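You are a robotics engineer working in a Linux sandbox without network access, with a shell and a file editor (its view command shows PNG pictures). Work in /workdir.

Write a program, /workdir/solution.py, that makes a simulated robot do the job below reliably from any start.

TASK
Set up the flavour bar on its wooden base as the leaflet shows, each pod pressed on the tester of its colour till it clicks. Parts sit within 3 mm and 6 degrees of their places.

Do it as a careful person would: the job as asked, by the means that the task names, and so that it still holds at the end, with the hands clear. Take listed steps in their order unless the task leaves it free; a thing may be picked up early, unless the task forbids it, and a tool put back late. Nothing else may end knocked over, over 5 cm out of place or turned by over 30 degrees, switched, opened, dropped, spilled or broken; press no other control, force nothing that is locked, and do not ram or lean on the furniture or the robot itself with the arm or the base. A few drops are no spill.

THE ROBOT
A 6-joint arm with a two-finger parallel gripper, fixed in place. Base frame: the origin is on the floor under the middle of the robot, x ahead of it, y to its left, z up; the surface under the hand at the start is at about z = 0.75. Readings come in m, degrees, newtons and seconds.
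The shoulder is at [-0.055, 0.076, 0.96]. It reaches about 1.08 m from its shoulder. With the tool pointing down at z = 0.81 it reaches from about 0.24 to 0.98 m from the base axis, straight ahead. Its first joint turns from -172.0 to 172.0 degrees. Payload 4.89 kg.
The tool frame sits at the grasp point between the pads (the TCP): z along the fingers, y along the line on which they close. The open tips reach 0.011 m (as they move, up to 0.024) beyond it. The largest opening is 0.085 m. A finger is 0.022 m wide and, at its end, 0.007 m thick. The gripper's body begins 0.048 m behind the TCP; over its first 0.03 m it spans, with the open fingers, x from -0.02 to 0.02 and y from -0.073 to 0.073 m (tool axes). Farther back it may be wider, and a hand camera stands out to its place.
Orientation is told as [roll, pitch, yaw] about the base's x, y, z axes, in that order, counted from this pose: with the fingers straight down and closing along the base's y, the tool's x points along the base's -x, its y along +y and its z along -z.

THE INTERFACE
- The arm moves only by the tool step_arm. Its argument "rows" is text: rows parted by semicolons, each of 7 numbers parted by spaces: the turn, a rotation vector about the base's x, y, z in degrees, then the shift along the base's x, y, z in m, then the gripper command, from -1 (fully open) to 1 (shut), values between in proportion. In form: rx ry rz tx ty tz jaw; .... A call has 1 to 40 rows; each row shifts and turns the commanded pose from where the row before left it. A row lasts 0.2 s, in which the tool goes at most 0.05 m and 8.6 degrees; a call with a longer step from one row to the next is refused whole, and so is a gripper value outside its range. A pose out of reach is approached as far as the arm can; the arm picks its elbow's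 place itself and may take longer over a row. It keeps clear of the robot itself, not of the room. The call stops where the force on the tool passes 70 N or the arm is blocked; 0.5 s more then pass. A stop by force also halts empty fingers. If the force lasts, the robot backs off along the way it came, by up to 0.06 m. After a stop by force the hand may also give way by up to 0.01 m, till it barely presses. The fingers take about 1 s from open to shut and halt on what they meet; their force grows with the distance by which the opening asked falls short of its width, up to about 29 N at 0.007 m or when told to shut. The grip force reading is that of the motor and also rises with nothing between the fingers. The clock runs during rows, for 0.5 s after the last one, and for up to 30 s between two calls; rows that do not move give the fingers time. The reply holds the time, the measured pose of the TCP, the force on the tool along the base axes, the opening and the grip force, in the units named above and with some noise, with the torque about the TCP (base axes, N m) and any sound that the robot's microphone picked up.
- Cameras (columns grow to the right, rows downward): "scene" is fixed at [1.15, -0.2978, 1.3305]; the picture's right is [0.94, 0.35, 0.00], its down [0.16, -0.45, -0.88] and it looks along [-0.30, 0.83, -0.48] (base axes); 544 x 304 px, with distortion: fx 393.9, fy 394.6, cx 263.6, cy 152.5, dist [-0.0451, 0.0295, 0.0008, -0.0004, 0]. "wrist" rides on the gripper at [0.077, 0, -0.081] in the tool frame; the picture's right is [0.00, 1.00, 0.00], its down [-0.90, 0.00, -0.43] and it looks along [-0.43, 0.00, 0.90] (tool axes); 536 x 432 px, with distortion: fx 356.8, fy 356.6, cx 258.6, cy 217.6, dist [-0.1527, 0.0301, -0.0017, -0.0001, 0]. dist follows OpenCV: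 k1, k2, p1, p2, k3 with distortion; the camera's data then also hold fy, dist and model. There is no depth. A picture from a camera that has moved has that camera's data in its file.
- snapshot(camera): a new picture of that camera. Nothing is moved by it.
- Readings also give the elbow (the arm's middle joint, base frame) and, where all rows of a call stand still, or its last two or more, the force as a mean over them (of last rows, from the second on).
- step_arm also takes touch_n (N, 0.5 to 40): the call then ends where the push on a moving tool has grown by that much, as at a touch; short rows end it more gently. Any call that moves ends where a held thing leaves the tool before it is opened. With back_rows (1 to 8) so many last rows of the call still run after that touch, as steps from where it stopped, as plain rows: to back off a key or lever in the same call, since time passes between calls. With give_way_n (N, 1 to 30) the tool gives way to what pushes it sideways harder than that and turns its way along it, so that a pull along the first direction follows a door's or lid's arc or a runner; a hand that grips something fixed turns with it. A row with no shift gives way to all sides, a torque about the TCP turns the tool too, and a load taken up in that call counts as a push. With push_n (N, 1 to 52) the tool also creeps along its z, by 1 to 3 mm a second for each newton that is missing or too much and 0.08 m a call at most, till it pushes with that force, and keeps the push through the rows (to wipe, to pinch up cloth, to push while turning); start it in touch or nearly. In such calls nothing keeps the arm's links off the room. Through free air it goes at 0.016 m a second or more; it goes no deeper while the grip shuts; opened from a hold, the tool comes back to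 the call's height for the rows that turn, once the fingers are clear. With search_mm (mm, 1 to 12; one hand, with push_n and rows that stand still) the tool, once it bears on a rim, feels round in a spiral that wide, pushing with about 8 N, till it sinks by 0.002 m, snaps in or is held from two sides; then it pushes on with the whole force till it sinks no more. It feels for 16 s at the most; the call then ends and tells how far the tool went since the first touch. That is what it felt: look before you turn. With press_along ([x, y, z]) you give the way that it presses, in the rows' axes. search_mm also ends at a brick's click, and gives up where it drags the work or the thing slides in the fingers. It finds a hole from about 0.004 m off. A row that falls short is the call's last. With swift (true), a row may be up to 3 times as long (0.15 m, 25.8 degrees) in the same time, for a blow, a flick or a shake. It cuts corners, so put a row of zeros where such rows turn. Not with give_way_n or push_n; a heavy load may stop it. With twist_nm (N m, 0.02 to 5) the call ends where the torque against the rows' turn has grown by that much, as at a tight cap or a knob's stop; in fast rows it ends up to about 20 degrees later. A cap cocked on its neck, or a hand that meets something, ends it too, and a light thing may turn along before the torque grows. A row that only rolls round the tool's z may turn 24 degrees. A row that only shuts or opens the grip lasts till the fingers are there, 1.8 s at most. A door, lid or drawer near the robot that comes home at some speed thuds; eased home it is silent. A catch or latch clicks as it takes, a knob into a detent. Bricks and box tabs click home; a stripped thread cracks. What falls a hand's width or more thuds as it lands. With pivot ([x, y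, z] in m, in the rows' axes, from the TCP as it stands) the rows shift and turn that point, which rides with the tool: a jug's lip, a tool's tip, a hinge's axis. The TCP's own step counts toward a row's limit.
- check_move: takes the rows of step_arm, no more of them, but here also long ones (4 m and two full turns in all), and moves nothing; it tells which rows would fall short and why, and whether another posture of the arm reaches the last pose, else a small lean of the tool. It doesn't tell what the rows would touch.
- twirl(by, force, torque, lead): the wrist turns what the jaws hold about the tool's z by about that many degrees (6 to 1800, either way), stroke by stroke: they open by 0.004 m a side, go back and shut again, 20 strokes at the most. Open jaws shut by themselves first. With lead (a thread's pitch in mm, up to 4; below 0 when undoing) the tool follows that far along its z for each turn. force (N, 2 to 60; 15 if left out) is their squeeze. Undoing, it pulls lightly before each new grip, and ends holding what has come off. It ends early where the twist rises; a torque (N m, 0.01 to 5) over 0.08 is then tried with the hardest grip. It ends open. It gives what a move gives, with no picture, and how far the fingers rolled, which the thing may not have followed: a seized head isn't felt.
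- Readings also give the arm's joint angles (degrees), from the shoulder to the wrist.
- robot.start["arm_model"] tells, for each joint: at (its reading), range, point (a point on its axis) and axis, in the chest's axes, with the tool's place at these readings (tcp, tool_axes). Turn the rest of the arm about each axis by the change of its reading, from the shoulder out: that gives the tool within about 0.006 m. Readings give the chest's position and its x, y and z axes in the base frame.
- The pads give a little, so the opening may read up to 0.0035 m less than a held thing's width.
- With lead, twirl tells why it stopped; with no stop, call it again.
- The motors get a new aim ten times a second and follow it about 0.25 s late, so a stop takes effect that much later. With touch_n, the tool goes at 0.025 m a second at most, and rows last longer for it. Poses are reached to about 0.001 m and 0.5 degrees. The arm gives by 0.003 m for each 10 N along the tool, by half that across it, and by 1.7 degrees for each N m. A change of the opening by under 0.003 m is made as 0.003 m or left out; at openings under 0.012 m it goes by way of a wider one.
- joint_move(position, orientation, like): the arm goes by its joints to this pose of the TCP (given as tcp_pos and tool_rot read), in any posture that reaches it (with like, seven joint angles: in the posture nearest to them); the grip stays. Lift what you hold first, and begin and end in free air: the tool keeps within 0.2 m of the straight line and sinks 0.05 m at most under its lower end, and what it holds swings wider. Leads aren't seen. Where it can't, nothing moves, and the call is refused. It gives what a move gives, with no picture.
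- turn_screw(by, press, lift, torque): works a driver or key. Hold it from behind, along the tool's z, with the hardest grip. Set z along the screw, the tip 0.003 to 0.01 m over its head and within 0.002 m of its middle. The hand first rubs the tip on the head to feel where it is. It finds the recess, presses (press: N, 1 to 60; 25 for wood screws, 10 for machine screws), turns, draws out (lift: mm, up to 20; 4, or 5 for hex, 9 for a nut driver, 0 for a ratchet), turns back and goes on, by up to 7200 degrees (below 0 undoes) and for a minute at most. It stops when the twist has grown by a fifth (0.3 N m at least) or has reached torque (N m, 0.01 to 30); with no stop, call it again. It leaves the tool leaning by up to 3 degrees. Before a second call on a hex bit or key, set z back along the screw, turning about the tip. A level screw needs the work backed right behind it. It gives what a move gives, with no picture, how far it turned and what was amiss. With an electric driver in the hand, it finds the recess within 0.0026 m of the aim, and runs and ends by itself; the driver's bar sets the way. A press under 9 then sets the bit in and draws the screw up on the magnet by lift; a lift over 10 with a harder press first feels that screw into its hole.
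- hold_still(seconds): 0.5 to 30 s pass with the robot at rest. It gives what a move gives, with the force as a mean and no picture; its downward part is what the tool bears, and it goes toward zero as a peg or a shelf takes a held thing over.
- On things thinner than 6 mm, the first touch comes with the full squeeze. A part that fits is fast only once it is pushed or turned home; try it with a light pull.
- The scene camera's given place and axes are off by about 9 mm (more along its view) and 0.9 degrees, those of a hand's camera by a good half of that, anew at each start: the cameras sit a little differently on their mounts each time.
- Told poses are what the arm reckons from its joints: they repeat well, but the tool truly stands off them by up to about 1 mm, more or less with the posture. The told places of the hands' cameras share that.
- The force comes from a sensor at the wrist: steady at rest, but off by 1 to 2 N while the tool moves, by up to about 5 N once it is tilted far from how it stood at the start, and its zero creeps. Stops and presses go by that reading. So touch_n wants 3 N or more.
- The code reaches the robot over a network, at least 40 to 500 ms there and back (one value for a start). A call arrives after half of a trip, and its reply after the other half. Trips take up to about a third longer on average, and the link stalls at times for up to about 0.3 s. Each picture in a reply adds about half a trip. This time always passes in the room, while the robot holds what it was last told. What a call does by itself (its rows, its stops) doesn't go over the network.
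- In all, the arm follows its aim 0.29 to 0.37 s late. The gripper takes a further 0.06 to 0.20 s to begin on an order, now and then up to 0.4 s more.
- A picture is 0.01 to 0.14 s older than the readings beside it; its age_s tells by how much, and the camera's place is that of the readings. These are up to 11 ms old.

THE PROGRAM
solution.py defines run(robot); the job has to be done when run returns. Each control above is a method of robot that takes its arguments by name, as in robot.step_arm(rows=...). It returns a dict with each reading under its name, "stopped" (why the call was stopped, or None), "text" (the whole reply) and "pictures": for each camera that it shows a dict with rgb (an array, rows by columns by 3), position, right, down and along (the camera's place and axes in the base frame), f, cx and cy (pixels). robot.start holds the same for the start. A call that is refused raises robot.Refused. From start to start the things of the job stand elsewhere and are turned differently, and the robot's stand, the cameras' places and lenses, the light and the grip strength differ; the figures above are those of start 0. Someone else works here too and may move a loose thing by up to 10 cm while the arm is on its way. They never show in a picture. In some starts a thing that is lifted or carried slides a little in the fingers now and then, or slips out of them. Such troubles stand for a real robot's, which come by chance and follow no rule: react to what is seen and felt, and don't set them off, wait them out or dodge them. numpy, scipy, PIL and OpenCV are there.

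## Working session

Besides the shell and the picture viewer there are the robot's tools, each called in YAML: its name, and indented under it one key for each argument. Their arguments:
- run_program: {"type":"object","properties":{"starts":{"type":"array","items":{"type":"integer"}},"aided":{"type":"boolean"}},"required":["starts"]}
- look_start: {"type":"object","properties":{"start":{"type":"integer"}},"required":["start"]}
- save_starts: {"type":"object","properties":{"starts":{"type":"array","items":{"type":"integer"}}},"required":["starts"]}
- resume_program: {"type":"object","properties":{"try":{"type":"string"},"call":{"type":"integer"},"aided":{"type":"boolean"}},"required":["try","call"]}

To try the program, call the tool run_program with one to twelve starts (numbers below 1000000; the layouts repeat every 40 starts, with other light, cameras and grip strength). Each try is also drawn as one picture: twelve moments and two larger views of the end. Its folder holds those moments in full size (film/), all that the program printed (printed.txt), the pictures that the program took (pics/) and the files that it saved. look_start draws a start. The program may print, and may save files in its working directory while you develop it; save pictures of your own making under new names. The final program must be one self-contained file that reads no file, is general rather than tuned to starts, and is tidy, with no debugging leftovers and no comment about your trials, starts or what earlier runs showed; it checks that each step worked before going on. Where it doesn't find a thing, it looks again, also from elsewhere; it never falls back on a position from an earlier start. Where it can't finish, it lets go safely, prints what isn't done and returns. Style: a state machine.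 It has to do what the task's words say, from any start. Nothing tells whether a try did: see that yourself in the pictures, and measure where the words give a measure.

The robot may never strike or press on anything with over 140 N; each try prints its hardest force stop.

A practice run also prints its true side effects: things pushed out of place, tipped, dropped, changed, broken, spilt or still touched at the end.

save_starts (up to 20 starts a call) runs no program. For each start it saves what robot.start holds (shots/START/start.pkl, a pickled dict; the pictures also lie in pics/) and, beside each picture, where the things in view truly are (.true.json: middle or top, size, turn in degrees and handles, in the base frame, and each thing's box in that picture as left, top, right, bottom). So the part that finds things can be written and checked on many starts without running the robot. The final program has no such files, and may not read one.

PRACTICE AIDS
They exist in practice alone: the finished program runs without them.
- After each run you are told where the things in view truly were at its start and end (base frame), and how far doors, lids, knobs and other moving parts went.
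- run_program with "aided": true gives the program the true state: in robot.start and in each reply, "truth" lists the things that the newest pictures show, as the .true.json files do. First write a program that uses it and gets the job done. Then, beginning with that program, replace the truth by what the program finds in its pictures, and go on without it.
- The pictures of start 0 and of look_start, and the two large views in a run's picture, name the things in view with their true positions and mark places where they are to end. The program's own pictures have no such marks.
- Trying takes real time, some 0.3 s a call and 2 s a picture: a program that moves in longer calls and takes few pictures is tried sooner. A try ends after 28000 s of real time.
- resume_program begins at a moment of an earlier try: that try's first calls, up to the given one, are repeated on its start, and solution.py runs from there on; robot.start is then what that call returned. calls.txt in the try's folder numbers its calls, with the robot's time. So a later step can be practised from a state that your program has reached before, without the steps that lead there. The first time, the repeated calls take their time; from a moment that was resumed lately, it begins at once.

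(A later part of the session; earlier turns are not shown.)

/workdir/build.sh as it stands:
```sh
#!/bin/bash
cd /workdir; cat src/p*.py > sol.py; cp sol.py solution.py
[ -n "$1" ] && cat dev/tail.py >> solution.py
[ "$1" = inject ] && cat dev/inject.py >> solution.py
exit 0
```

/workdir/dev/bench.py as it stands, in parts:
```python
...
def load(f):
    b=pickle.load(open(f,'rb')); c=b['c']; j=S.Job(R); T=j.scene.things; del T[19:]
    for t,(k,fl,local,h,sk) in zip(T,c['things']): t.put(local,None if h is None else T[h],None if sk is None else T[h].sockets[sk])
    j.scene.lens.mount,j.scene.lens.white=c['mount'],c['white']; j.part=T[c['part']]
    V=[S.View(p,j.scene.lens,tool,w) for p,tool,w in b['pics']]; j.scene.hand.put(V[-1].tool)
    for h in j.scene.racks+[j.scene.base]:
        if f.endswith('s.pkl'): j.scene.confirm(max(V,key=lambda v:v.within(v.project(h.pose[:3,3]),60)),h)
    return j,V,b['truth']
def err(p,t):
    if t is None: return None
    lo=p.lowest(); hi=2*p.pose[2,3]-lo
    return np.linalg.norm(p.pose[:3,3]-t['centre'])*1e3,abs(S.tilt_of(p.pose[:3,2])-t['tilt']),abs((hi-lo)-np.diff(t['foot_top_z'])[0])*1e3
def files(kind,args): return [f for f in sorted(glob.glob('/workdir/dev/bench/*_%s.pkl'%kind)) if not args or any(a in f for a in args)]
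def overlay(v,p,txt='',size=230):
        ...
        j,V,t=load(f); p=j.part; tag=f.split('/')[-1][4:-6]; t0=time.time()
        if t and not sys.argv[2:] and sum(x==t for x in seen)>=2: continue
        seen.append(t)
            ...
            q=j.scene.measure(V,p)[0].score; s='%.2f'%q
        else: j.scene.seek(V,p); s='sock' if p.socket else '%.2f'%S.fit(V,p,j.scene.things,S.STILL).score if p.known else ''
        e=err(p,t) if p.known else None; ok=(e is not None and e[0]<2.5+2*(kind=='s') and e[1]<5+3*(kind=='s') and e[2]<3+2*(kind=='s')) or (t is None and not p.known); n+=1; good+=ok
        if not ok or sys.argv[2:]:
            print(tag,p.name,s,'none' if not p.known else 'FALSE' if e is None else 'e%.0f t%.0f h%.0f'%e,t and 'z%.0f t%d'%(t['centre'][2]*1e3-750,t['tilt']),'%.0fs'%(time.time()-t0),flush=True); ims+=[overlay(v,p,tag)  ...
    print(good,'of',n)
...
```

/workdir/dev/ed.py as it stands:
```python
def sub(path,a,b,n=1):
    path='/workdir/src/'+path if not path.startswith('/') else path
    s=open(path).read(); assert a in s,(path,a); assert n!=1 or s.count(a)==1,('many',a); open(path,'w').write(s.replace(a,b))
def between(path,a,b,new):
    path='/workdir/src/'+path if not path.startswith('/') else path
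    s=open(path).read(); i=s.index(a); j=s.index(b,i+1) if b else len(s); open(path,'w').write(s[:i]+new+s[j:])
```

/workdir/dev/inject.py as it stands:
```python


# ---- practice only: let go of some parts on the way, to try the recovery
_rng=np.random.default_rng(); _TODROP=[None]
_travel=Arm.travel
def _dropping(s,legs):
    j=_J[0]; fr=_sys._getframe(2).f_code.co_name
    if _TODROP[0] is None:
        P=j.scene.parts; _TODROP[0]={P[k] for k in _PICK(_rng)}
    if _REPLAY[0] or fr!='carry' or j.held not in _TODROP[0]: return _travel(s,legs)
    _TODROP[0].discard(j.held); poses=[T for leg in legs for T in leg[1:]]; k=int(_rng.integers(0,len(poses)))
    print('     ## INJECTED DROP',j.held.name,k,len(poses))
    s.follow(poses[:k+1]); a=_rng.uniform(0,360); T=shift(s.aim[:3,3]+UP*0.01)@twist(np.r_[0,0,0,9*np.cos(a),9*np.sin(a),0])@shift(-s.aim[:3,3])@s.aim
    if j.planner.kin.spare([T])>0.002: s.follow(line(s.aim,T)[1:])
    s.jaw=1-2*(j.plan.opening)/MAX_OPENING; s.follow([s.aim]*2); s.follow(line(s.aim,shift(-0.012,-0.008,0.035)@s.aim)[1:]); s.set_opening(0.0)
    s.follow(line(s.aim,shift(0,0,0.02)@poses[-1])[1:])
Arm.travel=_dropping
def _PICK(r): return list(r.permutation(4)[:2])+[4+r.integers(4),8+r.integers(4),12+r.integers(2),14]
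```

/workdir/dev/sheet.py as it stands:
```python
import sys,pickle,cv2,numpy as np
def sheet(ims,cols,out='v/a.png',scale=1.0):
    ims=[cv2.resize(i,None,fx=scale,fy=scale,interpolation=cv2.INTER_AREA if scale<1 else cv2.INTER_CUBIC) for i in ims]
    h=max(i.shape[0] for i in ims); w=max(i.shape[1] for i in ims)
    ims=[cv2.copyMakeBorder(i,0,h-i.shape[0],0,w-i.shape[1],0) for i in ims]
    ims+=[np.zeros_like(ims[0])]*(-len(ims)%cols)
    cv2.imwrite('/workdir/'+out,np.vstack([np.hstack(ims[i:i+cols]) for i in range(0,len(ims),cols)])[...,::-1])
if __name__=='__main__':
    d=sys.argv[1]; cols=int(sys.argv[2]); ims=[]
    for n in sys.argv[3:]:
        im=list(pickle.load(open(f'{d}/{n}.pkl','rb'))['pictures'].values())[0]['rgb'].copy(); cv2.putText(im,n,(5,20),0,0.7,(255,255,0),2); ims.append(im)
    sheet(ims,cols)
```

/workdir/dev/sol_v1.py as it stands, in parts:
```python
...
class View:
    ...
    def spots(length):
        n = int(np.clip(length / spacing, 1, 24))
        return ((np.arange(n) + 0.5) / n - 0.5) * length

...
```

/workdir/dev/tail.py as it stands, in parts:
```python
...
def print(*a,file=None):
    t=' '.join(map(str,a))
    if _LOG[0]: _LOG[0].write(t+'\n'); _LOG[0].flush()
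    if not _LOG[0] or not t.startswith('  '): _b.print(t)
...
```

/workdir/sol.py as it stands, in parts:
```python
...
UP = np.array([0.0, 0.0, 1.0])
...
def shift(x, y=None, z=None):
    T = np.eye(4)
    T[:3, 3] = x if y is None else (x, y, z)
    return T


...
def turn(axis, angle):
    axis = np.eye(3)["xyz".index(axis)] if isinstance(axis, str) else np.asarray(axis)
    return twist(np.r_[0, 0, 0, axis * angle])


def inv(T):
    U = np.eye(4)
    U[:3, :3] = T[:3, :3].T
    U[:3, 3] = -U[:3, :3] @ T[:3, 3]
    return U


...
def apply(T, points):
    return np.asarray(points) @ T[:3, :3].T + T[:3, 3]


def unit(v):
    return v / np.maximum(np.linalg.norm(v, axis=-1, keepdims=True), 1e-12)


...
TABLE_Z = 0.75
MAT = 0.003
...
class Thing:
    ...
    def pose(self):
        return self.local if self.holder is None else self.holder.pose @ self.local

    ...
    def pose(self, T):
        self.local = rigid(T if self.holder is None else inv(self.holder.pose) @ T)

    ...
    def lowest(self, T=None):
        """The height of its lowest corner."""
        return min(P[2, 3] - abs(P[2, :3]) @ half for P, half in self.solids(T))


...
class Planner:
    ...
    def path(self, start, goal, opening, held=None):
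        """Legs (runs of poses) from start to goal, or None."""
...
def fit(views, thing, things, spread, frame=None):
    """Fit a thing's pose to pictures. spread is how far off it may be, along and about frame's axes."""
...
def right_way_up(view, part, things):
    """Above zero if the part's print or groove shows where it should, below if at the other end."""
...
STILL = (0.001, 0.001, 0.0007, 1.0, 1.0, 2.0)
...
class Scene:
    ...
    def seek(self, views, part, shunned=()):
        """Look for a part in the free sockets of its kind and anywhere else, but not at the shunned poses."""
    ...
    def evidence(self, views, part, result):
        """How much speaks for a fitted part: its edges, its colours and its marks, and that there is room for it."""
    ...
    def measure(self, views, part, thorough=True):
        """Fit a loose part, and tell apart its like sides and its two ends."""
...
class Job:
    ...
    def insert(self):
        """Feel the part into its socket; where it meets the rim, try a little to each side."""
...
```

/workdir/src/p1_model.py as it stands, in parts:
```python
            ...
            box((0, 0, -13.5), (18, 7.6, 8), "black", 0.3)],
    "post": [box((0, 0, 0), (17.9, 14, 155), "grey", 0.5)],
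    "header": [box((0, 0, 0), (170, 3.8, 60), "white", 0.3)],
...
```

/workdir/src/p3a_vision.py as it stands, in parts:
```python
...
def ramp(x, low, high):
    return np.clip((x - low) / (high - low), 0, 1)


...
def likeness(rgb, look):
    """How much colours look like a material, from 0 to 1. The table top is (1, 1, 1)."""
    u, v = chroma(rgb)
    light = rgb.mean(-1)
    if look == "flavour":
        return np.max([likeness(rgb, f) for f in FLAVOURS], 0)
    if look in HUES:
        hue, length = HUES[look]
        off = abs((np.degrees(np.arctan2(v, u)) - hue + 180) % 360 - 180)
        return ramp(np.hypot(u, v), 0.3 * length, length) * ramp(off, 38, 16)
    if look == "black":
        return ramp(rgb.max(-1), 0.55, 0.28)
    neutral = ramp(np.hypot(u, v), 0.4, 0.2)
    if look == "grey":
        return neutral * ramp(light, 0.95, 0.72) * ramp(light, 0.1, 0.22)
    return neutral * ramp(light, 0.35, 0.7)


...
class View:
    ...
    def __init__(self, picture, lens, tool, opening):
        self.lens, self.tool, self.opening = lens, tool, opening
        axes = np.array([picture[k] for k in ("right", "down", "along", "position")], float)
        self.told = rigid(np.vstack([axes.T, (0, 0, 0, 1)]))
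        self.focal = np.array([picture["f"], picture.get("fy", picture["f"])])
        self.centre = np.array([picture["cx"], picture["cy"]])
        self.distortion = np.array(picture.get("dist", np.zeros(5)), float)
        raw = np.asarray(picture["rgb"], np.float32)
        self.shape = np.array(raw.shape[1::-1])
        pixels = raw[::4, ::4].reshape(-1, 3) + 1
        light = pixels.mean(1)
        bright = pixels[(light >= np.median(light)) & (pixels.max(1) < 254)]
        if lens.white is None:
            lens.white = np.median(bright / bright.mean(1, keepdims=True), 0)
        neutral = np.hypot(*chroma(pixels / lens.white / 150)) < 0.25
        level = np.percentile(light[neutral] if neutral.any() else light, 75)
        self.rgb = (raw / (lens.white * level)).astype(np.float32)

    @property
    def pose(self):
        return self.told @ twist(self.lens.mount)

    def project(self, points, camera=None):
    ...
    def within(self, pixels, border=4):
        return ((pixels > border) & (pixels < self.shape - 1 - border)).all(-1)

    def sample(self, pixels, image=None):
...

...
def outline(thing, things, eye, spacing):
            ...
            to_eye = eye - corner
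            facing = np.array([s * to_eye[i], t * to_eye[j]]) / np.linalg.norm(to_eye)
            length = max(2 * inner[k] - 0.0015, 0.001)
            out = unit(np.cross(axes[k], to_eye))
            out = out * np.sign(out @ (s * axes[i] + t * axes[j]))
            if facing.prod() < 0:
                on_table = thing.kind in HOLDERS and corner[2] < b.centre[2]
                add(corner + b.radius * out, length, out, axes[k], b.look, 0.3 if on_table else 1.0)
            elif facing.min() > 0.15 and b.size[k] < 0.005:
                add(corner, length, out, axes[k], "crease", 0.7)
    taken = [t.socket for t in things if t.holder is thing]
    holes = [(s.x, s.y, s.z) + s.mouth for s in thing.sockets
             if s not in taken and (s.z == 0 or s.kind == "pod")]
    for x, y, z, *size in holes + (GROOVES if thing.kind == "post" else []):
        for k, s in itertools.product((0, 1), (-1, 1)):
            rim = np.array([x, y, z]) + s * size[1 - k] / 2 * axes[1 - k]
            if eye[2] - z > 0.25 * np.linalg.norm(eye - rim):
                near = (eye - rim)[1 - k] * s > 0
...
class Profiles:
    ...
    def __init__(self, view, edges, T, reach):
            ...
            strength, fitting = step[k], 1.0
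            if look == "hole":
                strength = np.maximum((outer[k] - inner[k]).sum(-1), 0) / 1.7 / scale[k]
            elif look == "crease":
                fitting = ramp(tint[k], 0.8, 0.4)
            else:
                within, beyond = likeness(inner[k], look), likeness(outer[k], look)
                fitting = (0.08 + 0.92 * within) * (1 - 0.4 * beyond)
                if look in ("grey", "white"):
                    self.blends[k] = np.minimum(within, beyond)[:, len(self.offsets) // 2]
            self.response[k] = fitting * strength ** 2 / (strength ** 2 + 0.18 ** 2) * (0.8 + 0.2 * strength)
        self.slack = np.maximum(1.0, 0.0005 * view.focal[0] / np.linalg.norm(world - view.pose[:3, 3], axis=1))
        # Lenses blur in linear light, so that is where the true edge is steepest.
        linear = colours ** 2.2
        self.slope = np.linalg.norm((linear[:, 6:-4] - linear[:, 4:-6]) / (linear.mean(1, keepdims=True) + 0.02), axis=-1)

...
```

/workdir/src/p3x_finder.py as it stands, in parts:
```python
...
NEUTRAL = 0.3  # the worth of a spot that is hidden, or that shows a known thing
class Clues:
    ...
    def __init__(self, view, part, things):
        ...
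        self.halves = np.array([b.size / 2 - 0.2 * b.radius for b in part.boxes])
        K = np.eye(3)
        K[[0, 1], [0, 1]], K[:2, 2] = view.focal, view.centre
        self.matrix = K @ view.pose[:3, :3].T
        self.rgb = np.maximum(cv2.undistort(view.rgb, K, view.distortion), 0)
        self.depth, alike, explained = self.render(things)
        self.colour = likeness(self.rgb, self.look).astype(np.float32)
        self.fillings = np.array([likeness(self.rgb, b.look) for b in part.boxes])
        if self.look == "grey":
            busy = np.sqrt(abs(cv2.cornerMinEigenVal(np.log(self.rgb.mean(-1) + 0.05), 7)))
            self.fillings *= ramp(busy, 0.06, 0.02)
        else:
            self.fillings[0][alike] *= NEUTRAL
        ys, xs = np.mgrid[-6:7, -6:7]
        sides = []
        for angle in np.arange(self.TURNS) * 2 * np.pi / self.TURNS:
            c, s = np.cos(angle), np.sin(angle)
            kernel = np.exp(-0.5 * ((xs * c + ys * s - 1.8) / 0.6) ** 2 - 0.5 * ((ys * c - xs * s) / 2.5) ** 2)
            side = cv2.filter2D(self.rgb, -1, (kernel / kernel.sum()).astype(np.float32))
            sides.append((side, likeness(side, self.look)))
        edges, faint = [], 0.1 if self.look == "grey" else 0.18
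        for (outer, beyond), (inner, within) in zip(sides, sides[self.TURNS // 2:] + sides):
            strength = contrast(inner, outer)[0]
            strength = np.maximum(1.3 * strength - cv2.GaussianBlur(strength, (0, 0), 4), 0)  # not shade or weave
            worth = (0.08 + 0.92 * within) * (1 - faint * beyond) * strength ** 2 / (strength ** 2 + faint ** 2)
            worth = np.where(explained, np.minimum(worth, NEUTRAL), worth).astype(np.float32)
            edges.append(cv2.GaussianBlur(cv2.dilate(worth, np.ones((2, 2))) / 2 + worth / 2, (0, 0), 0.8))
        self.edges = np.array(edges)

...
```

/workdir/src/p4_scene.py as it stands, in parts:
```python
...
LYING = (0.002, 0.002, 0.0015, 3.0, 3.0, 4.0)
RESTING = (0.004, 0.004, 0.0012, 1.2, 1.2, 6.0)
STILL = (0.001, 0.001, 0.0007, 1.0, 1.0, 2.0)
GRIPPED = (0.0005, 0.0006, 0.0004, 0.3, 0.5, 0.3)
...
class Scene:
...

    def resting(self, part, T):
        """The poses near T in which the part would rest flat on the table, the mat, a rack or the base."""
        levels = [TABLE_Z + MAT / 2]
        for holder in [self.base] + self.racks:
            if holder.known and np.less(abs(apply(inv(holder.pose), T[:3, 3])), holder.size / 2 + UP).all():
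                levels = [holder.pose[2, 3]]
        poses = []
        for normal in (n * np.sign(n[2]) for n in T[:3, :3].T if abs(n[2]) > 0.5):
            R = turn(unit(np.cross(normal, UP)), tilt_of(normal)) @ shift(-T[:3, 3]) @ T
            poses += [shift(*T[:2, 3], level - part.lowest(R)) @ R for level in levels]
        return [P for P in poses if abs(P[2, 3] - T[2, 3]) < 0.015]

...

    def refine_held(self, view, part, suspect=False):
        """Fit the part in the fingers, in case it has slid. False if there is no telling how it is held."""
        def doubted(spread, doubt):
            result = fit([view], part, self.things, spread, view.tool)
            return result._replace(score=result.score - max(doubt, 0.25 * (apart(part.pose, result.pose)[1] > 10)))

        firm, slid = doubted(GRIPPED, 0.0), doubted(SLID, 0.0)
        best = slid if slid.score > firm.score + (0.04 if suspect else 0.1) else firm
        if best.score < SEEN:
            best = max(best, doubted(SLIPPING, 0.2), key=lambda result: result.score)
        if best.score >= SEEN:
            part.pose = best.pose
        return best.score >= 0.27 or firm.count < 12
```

View /workdir/v/a.png

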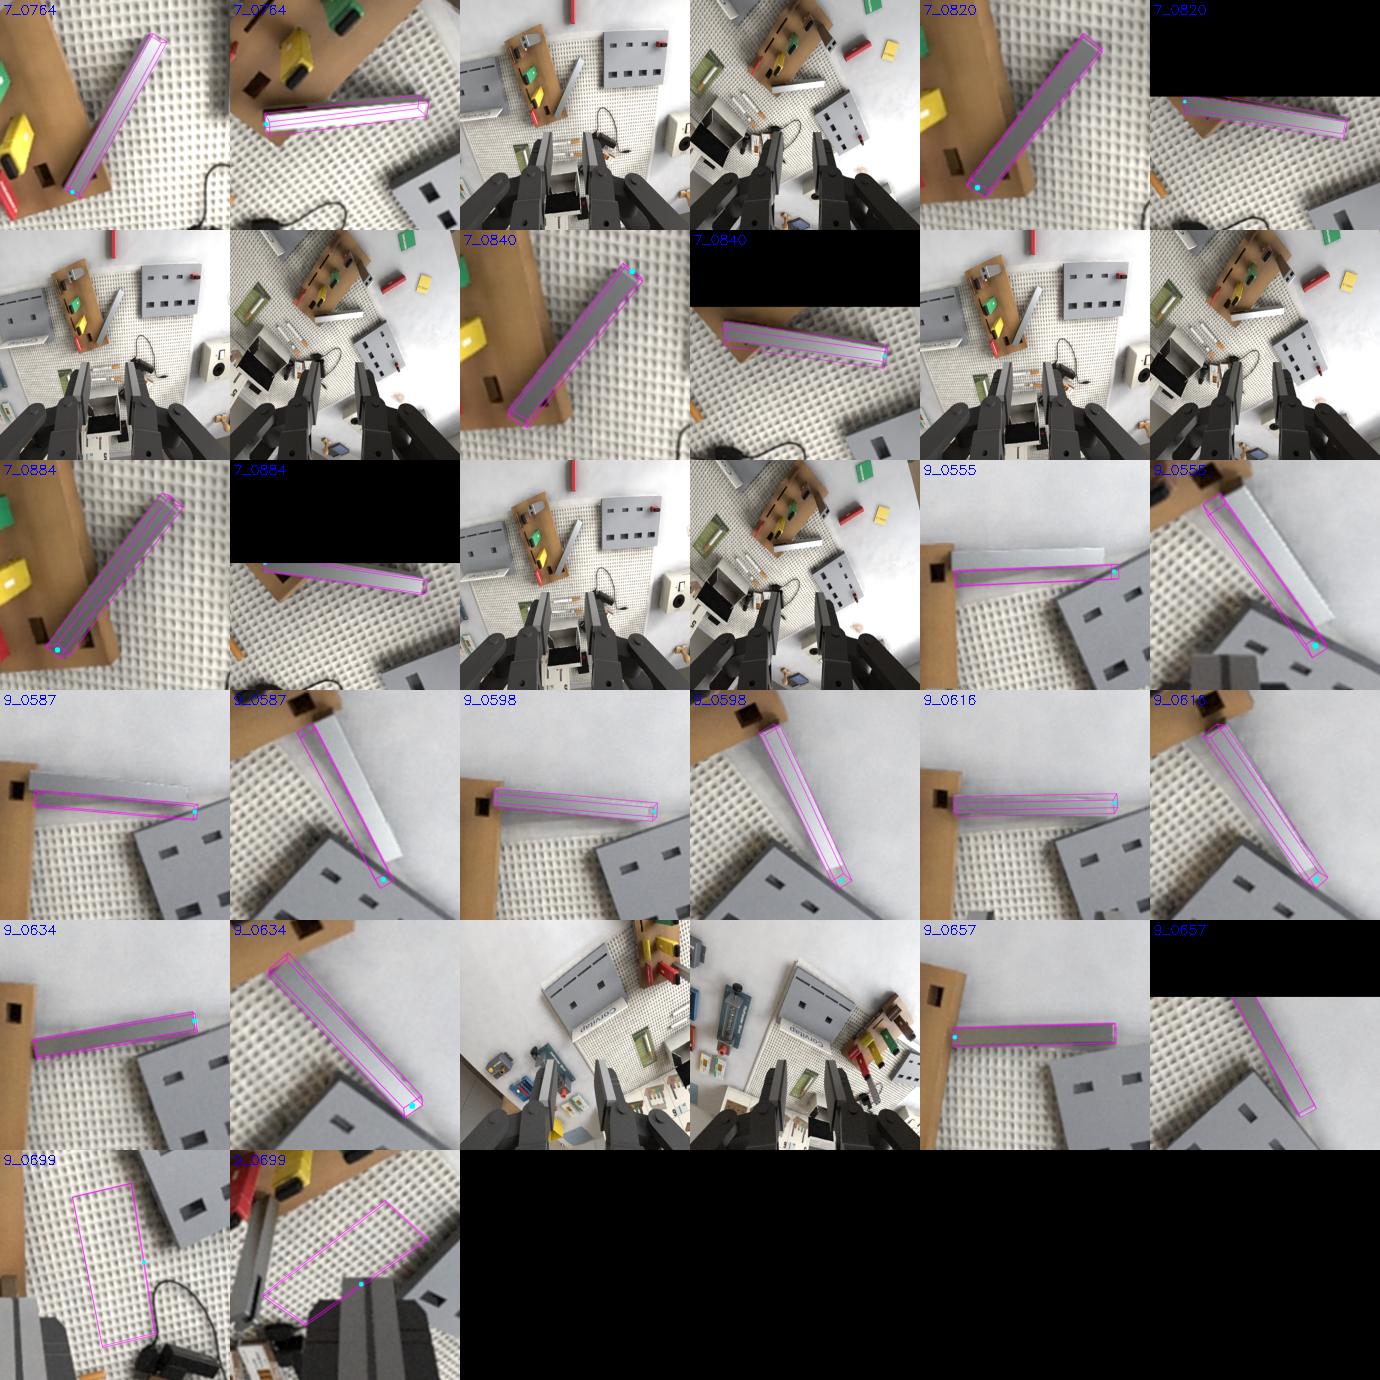

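```bash
cd /workdir/dev; export OMP_NUM_THREADS=1; python3 - <<'E'
from bench import *
ims=[]
for f,k in (('7_0814_s',1),('9_0555_s',0),('9_0753_i',0)):
    j,V,t=load('bench/015_%s.pkl'%f); v=V[k]; L=np.log(np.maximum(v.rgb,0).mean(-1)+0.05).astype(np.float32)
    b=np.sqrt(abs(cv2.cornerMinEigenVal(L,5)))
    b2=cv2.morphologyEx(cv2.GaussianBlur(b,(0,0),1),cv2.MORPH_OPEN,np.ones((9,9)))
    g=lambda x:np.repeat((255*np.clip(x,0,1)).astype(np.uint8)[...,None],3,-1)
    ims+=[cv2.resize(x,(460,370),interpolation=cv2.INTER_AREA) for x in ((255*np.clip(v.rgb/1.3,0,1)).astype(np.uint8),g(b/0.06),g(b2/0.06))]
sheet(ims,3)
E
```

```text
(no output)
```

View /workdir/v/a.png

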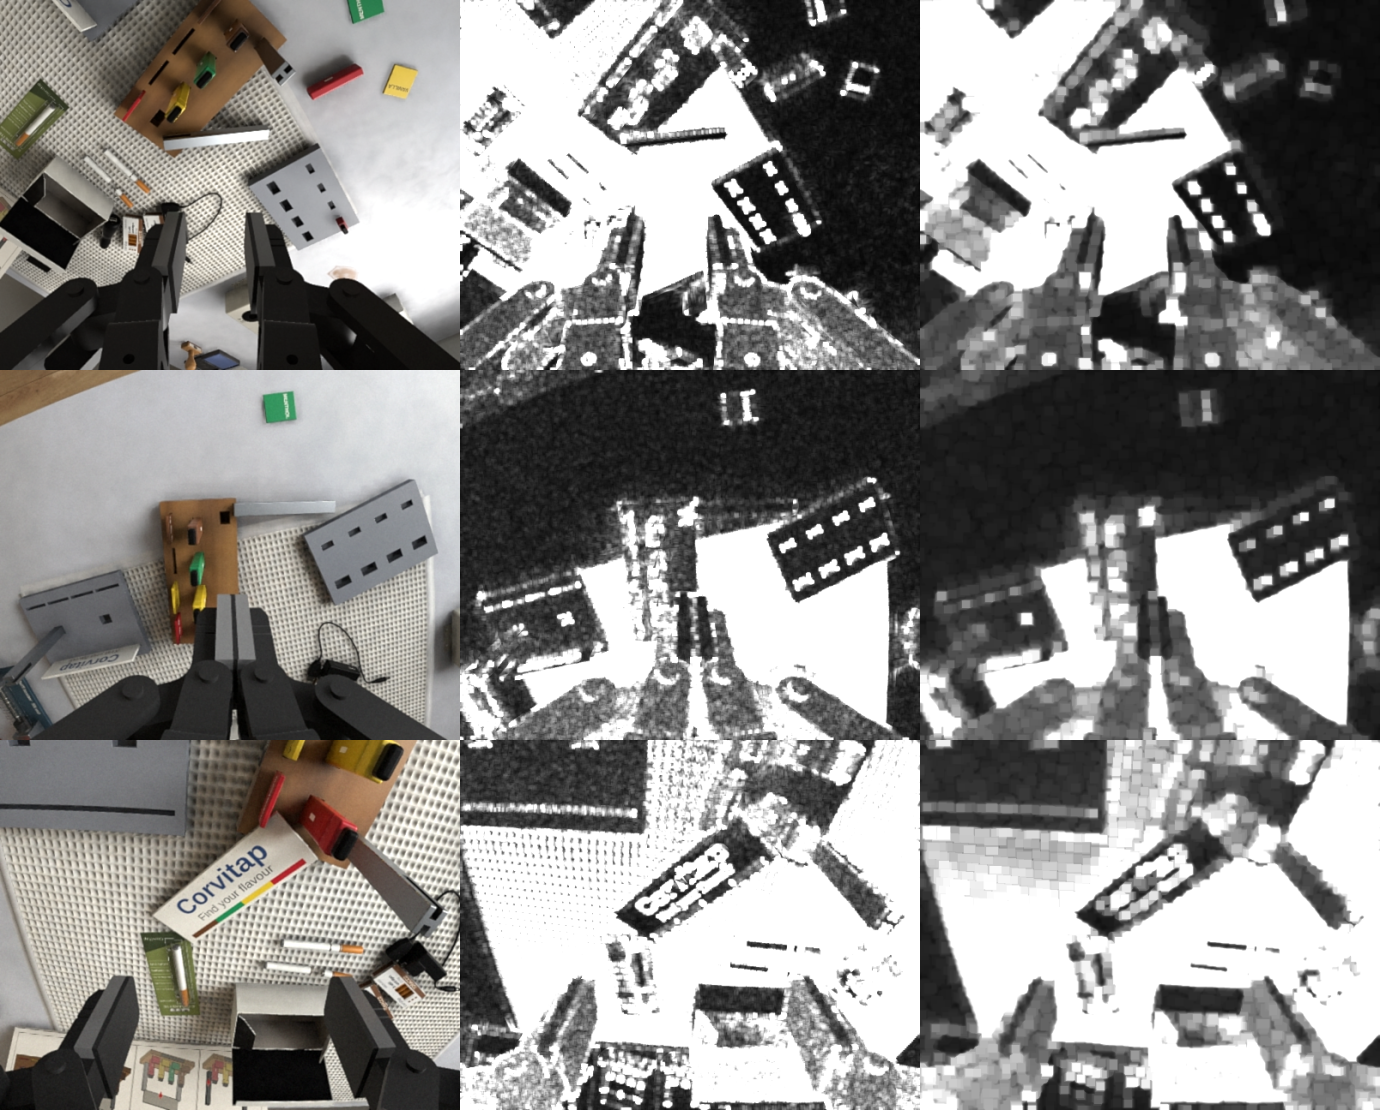

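```bash
cd /workdir; cat > /tmp/e6.py <<'E'
import sys; sys.path.insert(0,'/workdir/dev')
from ed import *
sub('p1_model.py','(17.9, 14, 155), "grey"','(17.9, 14, 155), "metal"')
sub('p3a_vision.py','''    if look == "grey":
        return neutral * ramp(light, 0.95, 0.72) * ramp(light, 0.1, 0.22)
''','''    if look in ("grey", "metal"):  # metal may mirror the lamps
        return neutral * np.maximum(ramp(light, 0.95, 0.72), 0.6 * (look == "metal")) * ramp(light, 0.1, 0.22)
''')
sub('p3a_vision.py','''        self.rgb = (raw / (lens.white * level)).astype(np.float32)
''','''        self.rgb = (raw / (lens.white * level)).astype(np.float32)
        grain = np.sqrt(abs(cv2.cornerMinEigenVal(np.log(self.rgb.mean(-1) + 0.05), 5)))
        self.grain = cv2.GaussianBlur(grain, (0, 0), 1)
        self.smooth = ramp(cv2.erode(self.grain, np.ones((11, 11))), 0.05, 0.025)  # not amid the mat's weave
''')
sub('p3a_vision.py','''                if look in ("grey", "white"):
''','''                if look in ("metal", "white"):
                    fitting *= 0.15 + 0.85 * np.clip(view.sample(spots[k, 5:-5], view.smooth), 0, 1)
                if look in ("grey", "metal", "white"):
''')
between('p3x_finder.py','        if self.look == "grey":\n','        ys, xs = np.mgrid','''        grain, smooth = (cv2.undistort(image, K, view.distortion) for image in (view.grain, view.smooth))
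        if self.look == "metal":
            self.fillings *= ramp(cv2.erode(grain, np.ones((3, 3))), 0.07, 0.025)
        else:
            self.fillings[0][alike] *= NEUTRAL
        if part.flavour:
            smooth = 1.0
''')
sub('p3x_finder.py','0.1 if self.look == "grey" else 0.18','0.1 if self.look == "metal" else 0.18')
sub('p3x_finder.py','''            worth = np.where(explained, np.minimum(worth, NEUTRAL), worth).astype(np.float32)
''','''            worth = np.minimum(worth * (0.15 + 0.85 * smooth), np.where(explained, NEUTRAL, 1)).astype(np.float32)
''')
sub('/workdir/dev/bench.py',"    return j,V,b['truth']","    t=b['truth']\n    if t and sum(v.within(v.project(np.array(t['centre'])),15) for v in V)<2: t=None\n    return j,V,t")
sub('/workdir/dev/bench.py',"def files(kind,args): return [f for f in sorted(glob.glob('/workdir/dev/bench/*_%s.pkl'%kind)) if not args or any(a in f for a in args)]",
"def files(kind,args): return [f for f in sorted(glob.glob('/workdir/dev/bench/*_%s.pkl'%kind)) if not args or any(a in f or (a.isalpha() and a in pickle.load(open(f,'rb'))['name']) for a in args)]")
sub('/workdir/dev/bench.py',"if t and not sys.argv[2:] and","names=all(a.isalpha() for a in sys.argv[2:])\n        if t and names and")
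sub('/workdir/dev/bench.py',"if not ok or sys.argv[2:]:","if not ok or not names:")
sub('/workdir/dev/bench.py',"else: j.scene.seek(V,p); s=","else: j.scene.seek(V,p) and not p.socket and j.scene.measure(V,p); s=")
E
python3 /tmp/e6.py; ./build.sh debug; export OMP_NUM_THREADS=1; cd dev;  python3 mkbench.py ../runs/015_start13; (timeout 560 python3 bench.py i post header > /tmp/b1 &) ; timeout 560 python3 bench.py s post header; cat /tmp/b1
```

```text
3_0922 post 0.73 e12 t1 h2 z60 t66 8s
3_0928 post 0.71 FALSE None 11s
5_0530 post  none z56 t69 4s
5_0536 post 0.62 FALSE None 13s
5_0574 post 0.48 FALSE None 16s
5_0591 post 0.73 FALSE None 7s
7_0764 post 0.74 e6 t21 h3 z27 t78 9s
7_0965 header sock FALSE None 4s
7_0982 header  none z51 t0 4s
9_0555 post 0.78 e13 t9 h30 z20 t99 12s
9_0616 post 0.77 e21 t8 h15 z20 t99 11s
9_0699 header  none z34 t90 4s
26 of 38
13_0817 header 0.83 e4 t0 h0 z57 t12 3s
13_0824 header 0.84 e4 t155 h1 z57 t12 3s
14_0701 post 0.87 e6 t0 h5 z34 t90 3s
3_1112 header 0.99 e1 t4 h3 z21 t72 2s
5_0646 header 0.95 e1 t1 h4 z23 t90 3s
7_0770 post 0.86 e5 t1 h5 z27 t78 2s
7_0802 post 0.85 e4 t1 h6 z27 t78 2s
7_0862 post 0.66 e8 t7 h22 z27 t78 1s
7_0890 post 0.87 e5 t1 h4 z27 t78 2s
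9_0561 post 0.45 e19 t14 h4 z20 t99 2s
9_0593 post 0.51 e20 t24 h22 z20 t99 2s
9_0622 post 0.72 e11 t9 h20 z20 t99 4s
9_0753 header 0.92 e2 t1 h3 z20 t86 2s
9_0773 header 0.92 e1 t1 h4 z20 t86 2s
16 of 30
```

```bash
cd /workdir/dev; export OMP_NUM_THREADS=1; sed -i 's/ims+=\[overlay(v,p,tag) for v in V\[:2\]\]/ims+=[overlay(v,p,tag) for v in V]/' bench.py; timeout 560 python3 bench.py s 3_0922 3_0928 5_0530 5_0536 5_0591 7_0764 7_0965 7_0982 9_0555 9_0616 9_0699 >/dev/null
```

```text
(no output)
```

View /workdir/v/a.png

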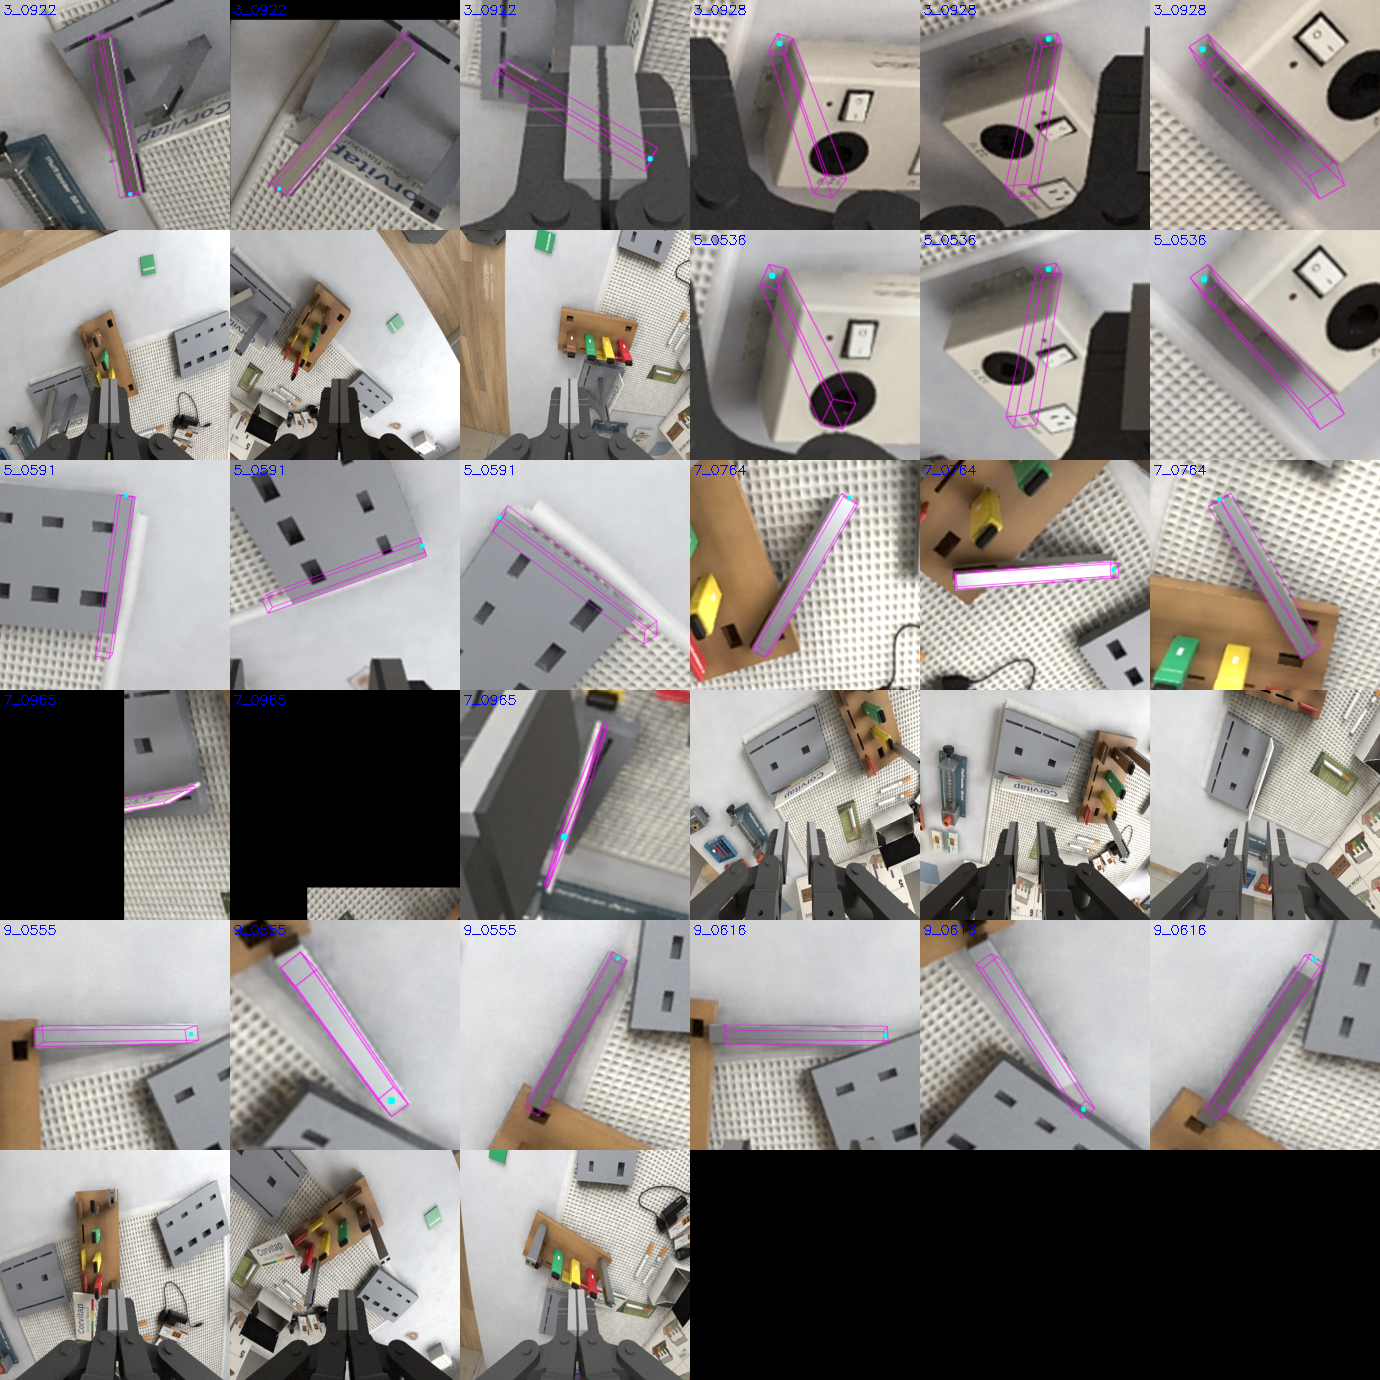

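```bash
cd /workdir/dev; export OMP_NUM_THREADS=1; cat > pt.py <<'E'
from bench import *
from sol import *
ims=[]
for fs in (('9_0555_s','9_0561_i'),('9_0616_s','9_0622_i'),('7_0764_s','7_0770_i'),('14_0695_s','14_0701_i')):
    j,V,t=load('bench/015_%s.pkl'%fs[0]); _,V2,t2=load('bench/015_%s.pkl'%fs[1]); p=j.part; sc=j.scene; sc.seek(V,p); V=V+V2
    r,m=sc.measure(V,p); print(fs[0],'found %.2f %.2f'%(r.score,m),'e%.0f t%.0f h%.0f'%err(p,t),'marks %.2f'%sum(right_way_up(v,p,sc.things) for v in V),t['yaw'],t['tilt'],p.pose[2,:3].round(2))
    z=p.pose[:3,2]*(1,1,0); best=[]
    for sg in (1,-1):
        zz=sg*unit(z)*np.sin(np.radians(t['tilt']))+UP*np.cos(np.radians(t['tilt'])); x=unit(np.cross(zz,UP)); T=shift(np.array(t['centre'])); T[:3,:3]=np.c_[x,np.cross(zz,x),zz]
        for a in range(0,180,30):
            p.pose=T@turn('z',a); r=fit(V,p,sc.things,STILL,shift(T[:3,3])); p.pose=r.pose; best.append((sc.evidence(V,p,r),r.score,r.pose))
    m,s,p.pose=max(best,key=lambda b:b[0]); print('    true %.2f %.2f'%(s,m),'e%.0f t%.0f h%.0f'%err(p,t),'marks %.2f'%sum(right_way_up(v,p,sc.things) for v in V),p.pose[2,:3].round(2),[round(fit([v],p,sc.things,(1e-4,)*3+(.1,)*3).score,2) for v in V])
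    ims+=[overlay(v,p,fs[0],276) for v in V]
sheet(ims,5)
E
python3 pt.py
```

```text
9_0555_s found 0.63 1.17 e12 t8 h24 marks 0.18 -149.0 99 [ 0.26 -0.92 -0.29]
    true 0.68 1.20 e1 t0 h6 marks 0.38 [-0.49  0.85 -0.16] [0.27, 0.64, 0.92, 0.52, 0.9]
9_0616_s found 0.71 1.32 e13 t10 h17 marks 0.20 -146.0 99 [-1.   -0.08  0.02]
    true 0.81 1.28 e1 t0 h1 marks 0.06 [-0.   -0.99 -0.15] [0.79, 0.66, 0.86, 0.85, 0.87]
7_0764_s found 0.76 1.14 e4 t0 h4 marks 0.01 93.0 78 [ 0.91 -0.36  0.2 ]
    true 0.71 1.24 e1 t0 h3 marks 0.33 [ 0.01 -0.98  0.21] [0.66, 0.73, 0.68, 0.78, 0.73]
14_0695_s found 0.78 1.31 e0 t1 h1 marks 0.00 -106.0 90 [ 0.   -1.    0.01]
    true 0.79 1.21 e0 t1 h1 marks 0.00 [ 0.   -1.    0.01] [0.76, 0.74, 0.85, 0.73, 0.85]
```

View /workdir/v/a.png

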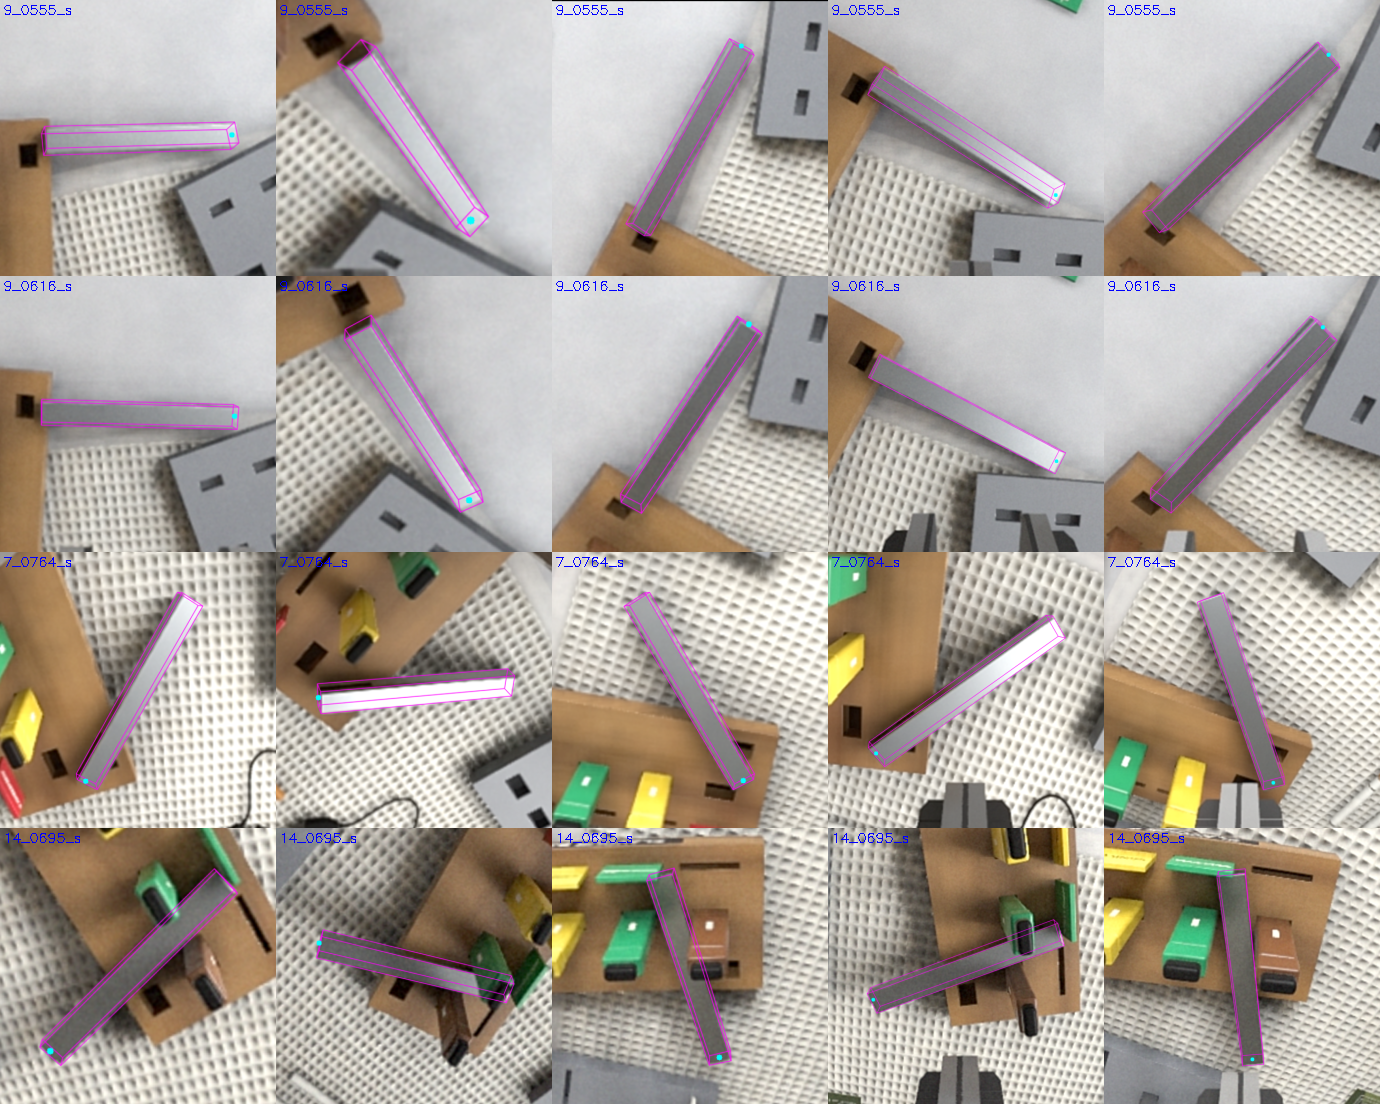

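```bash
cd /workdir; cat dev/drops.py; cat > /tmp/e7.py <<'E'
import sys; sys.path.insert(0,'/workdir/dev')
from ed import *
sub('p3a_vision.py','''            elif facing.min() > 0.15 and b.size[k] < 0.005:
''','''            elif facing.min() > 0.15 and (b.size[k] < 0.005 or (b.look == "metal" and thing.holder is None)):
''')
between('p4_scene.py','    def resting(self','    def refine_held','''    def guesses(self, part, T):
        """A pose of a loose part, and those near it in which it lies propped or flat, with spread and likeliness."""
        def level(normal, axis):
            normal = normal * np.sign(normal[2])
            upright = unit(UP - axis * axis[2])
            angle = np.degrees(np.arctan2(np.linalg.norm(np.cross(normal, upright)), normal @ upright))
            return turn(unit(np.cross(normal, upright)), angle) @ shift(-T[:3, 3]) @ T

        found, floor = [(T, LYING, 0.0)], TABLE_Z + MAT / 2
        for holder in [self.base] + self.racks:
            if holder.known and np.less(abs(apply(inv(holder.pose), T[:3, 3])), holder.size / 2 + UP).all():
                floor = holder.pose[2, 3]
        for k in np.nonzero(abs(T[2, :3]) > 0.5)[0]:
            R = level(T[:3, k], 0 * UP)
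            if abs(floor - part.lowest(R) - T[2, 3]) < 0.015:
                found.append((shift(*T[:2, 3], floor - part.lowest(R)) @ R, RESTING, 0.1))
            if k != 2 and part.kind in ("tester", "post"):
                found.append((shift(T[:3, 3]) @ level(T[:3, k], T[:3, 2]), PROPPED, 0.06))
        return found

    def best_fit(self, views, part, changes):
        """Fit a loose part from each of some changes of its pose. The best fit and its merit."""
        middle, results = shift(part.boxes[0].centre), []
        for T in [part.pose @ middle @ change @ inv(middle) for change in changes]:
            for part.pose, spread, likeliness in self.guesses(part, T):
                result = fit(views, part, self.things, spread, None if spread is PROPPED else shift(part.pose[:3, 3]))
                part.pose = result.pose
                likeliness += 0.05 * result.pose[2, 2] * (part.kind != "pod")
                results.append((result, self.evidence(views, part, result) + likeliness))
        result, merit = max(results, key=lambda r: r[1])
        part.pose = result.pose
        return result, merit

    def measure(self, views, part, thorough=True):
        """Fit a loose part, and tell apart its like sides and its two ends."""
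        quarter = {"plate": "y", "pod": "x", "post": "z"}.get(part.kind)
        alike = [turn(quarter or "z", side) @ turn("y", end) for side in (0, 90)[:1 + bool(quarter)] for end in (0, 180)]
        turns = [turn("z", a) for a in (0, -20, 20, -45, 45)] + [turn(k, a) for k in "xy" for a in (-12, 12)]
        slides = [shift(np.eye(3)[part.size.argmax()] * s * part.size.max()) for s in (-0.08, 0.08)]
        best = self.best_fit(views, part, alike)
        for _ in range(3 * thorough):
            self.best_fit(views, part, turns + slides)
            last, best = best, max(best, self.best_fit(views, part, alike), key=lambda r: r[1])
            part.pose = best[0].pose
            if best[1] < last[1] + 0.02:
                break
        return best

''')
sub('p4_scene.py','''STILL = (''','''PROPPED = (0.006, 0.006, 0.006, 5.0, 5.0, 2.0)
STILL = (''')
E
python3 /tmp/e7.py; ./build.sh debug; export OMP_NUM_THREADS=1; cd dev; python3 pt.py
```

```text
from ov import *
import glob
def cases():
    return [(d,c) for d in sorted(glob.glob('/workdir/runs/012_*')) for c in pickle.load(open(d+'/drops.pkl','rb'))]
from scipy.spatial.transform import Rotation as Rot
def build(S,d,c):
    import ov
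    if d not in ov._logs: ov._logs.clear(); ov._logs[d]=pickle.load(open(d+'/rec.pkl','rb'))
    log=ov._logs[d]; vs=[]
    for i in c['idx']:
        r=log[i-1][2]; T=S.shift(np.array(r['tcp_pos'])); T[:3,:3]=Rot.from_euler('xyz',r['tool_rot'],degrees=True).as_matrix(); vs.append((i,T@S.DOWN_TOOL,r['gripper_width']))
    return rebuild(S,d,dict(c,views=vs))
if __name__=='__main__':
    import sol as S
    ims=[]
    for n,(d,c) in enumerate(cases()):
        views,t,things=build(S,d,c); tr=c['truth']
        if tr is None: print(n,c['name'],'no truth'); continue
        print(n,c['name'],'h%d d%d'%((c['at'][2]-0.75)*1e3,np.linalg.norm(c['at'][:2]-tr['centre'][:2])*1e3),'z',tr['centre'][2],'tilt',tr['tilt'],end=' | ')
        v=views[3]; px=v.project(np.array(tr['centre'])); z=0.9; M=np.array([[z,0,110-z*px[0]],[0,z,110-z*px[1]]]); im=cv2.warpAffine(v.raw,M,(220,220)); cv2.putText(im,'%d %s'%(n,c['name']),(3,14),0,0.45,(0,0,255),1); ims.append(im)
    sheet(ims,8)
9_0555_s found 0.80 1.26 e1 t1 h0 marks 0.04 -149.0 99 [-0.   -0.99 -0.17]
    true 0.80 1.21 e0 t0 h1 marks 0.04 [-0.   -0.99 -0.16] [0.68, 0.77, 0.91, 0.59, 0.95]
9_0616_s found 0.84 1.38 e1 t0 h0 marks 0.07 -146.0 99 [-0.01 -0.99 -0.16]
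    true 0.85 1.32 e0 t0 h2 marks 0.07 [-0.   -0.99 -0.15] [0.78, 0.77, 0.88, 0.89, 0.91]
7_0764_s found 0.82 1.41 e0 t1 h1 marks 0.65 93.0 78 [ 0.18 -0.96  0.22]
    true 0.64 1.20 e1 t0 h3 marks 0.29 [ 0.01 -0.98  0.2 ] [0.59, 0.65, 0.71, 0.62, 0.66]
14_0695_s found 0.79 1.32 e0 t1 h0 marks 0.00 -106.0 90 [-0.01 -1.   -0.01]
    true 0.80 1.22 e0 t1 h1 marks 0.00 [ 0.   -1.    0.01] [0.75, 0.78, 0.83, 0.77, 0.84]
```

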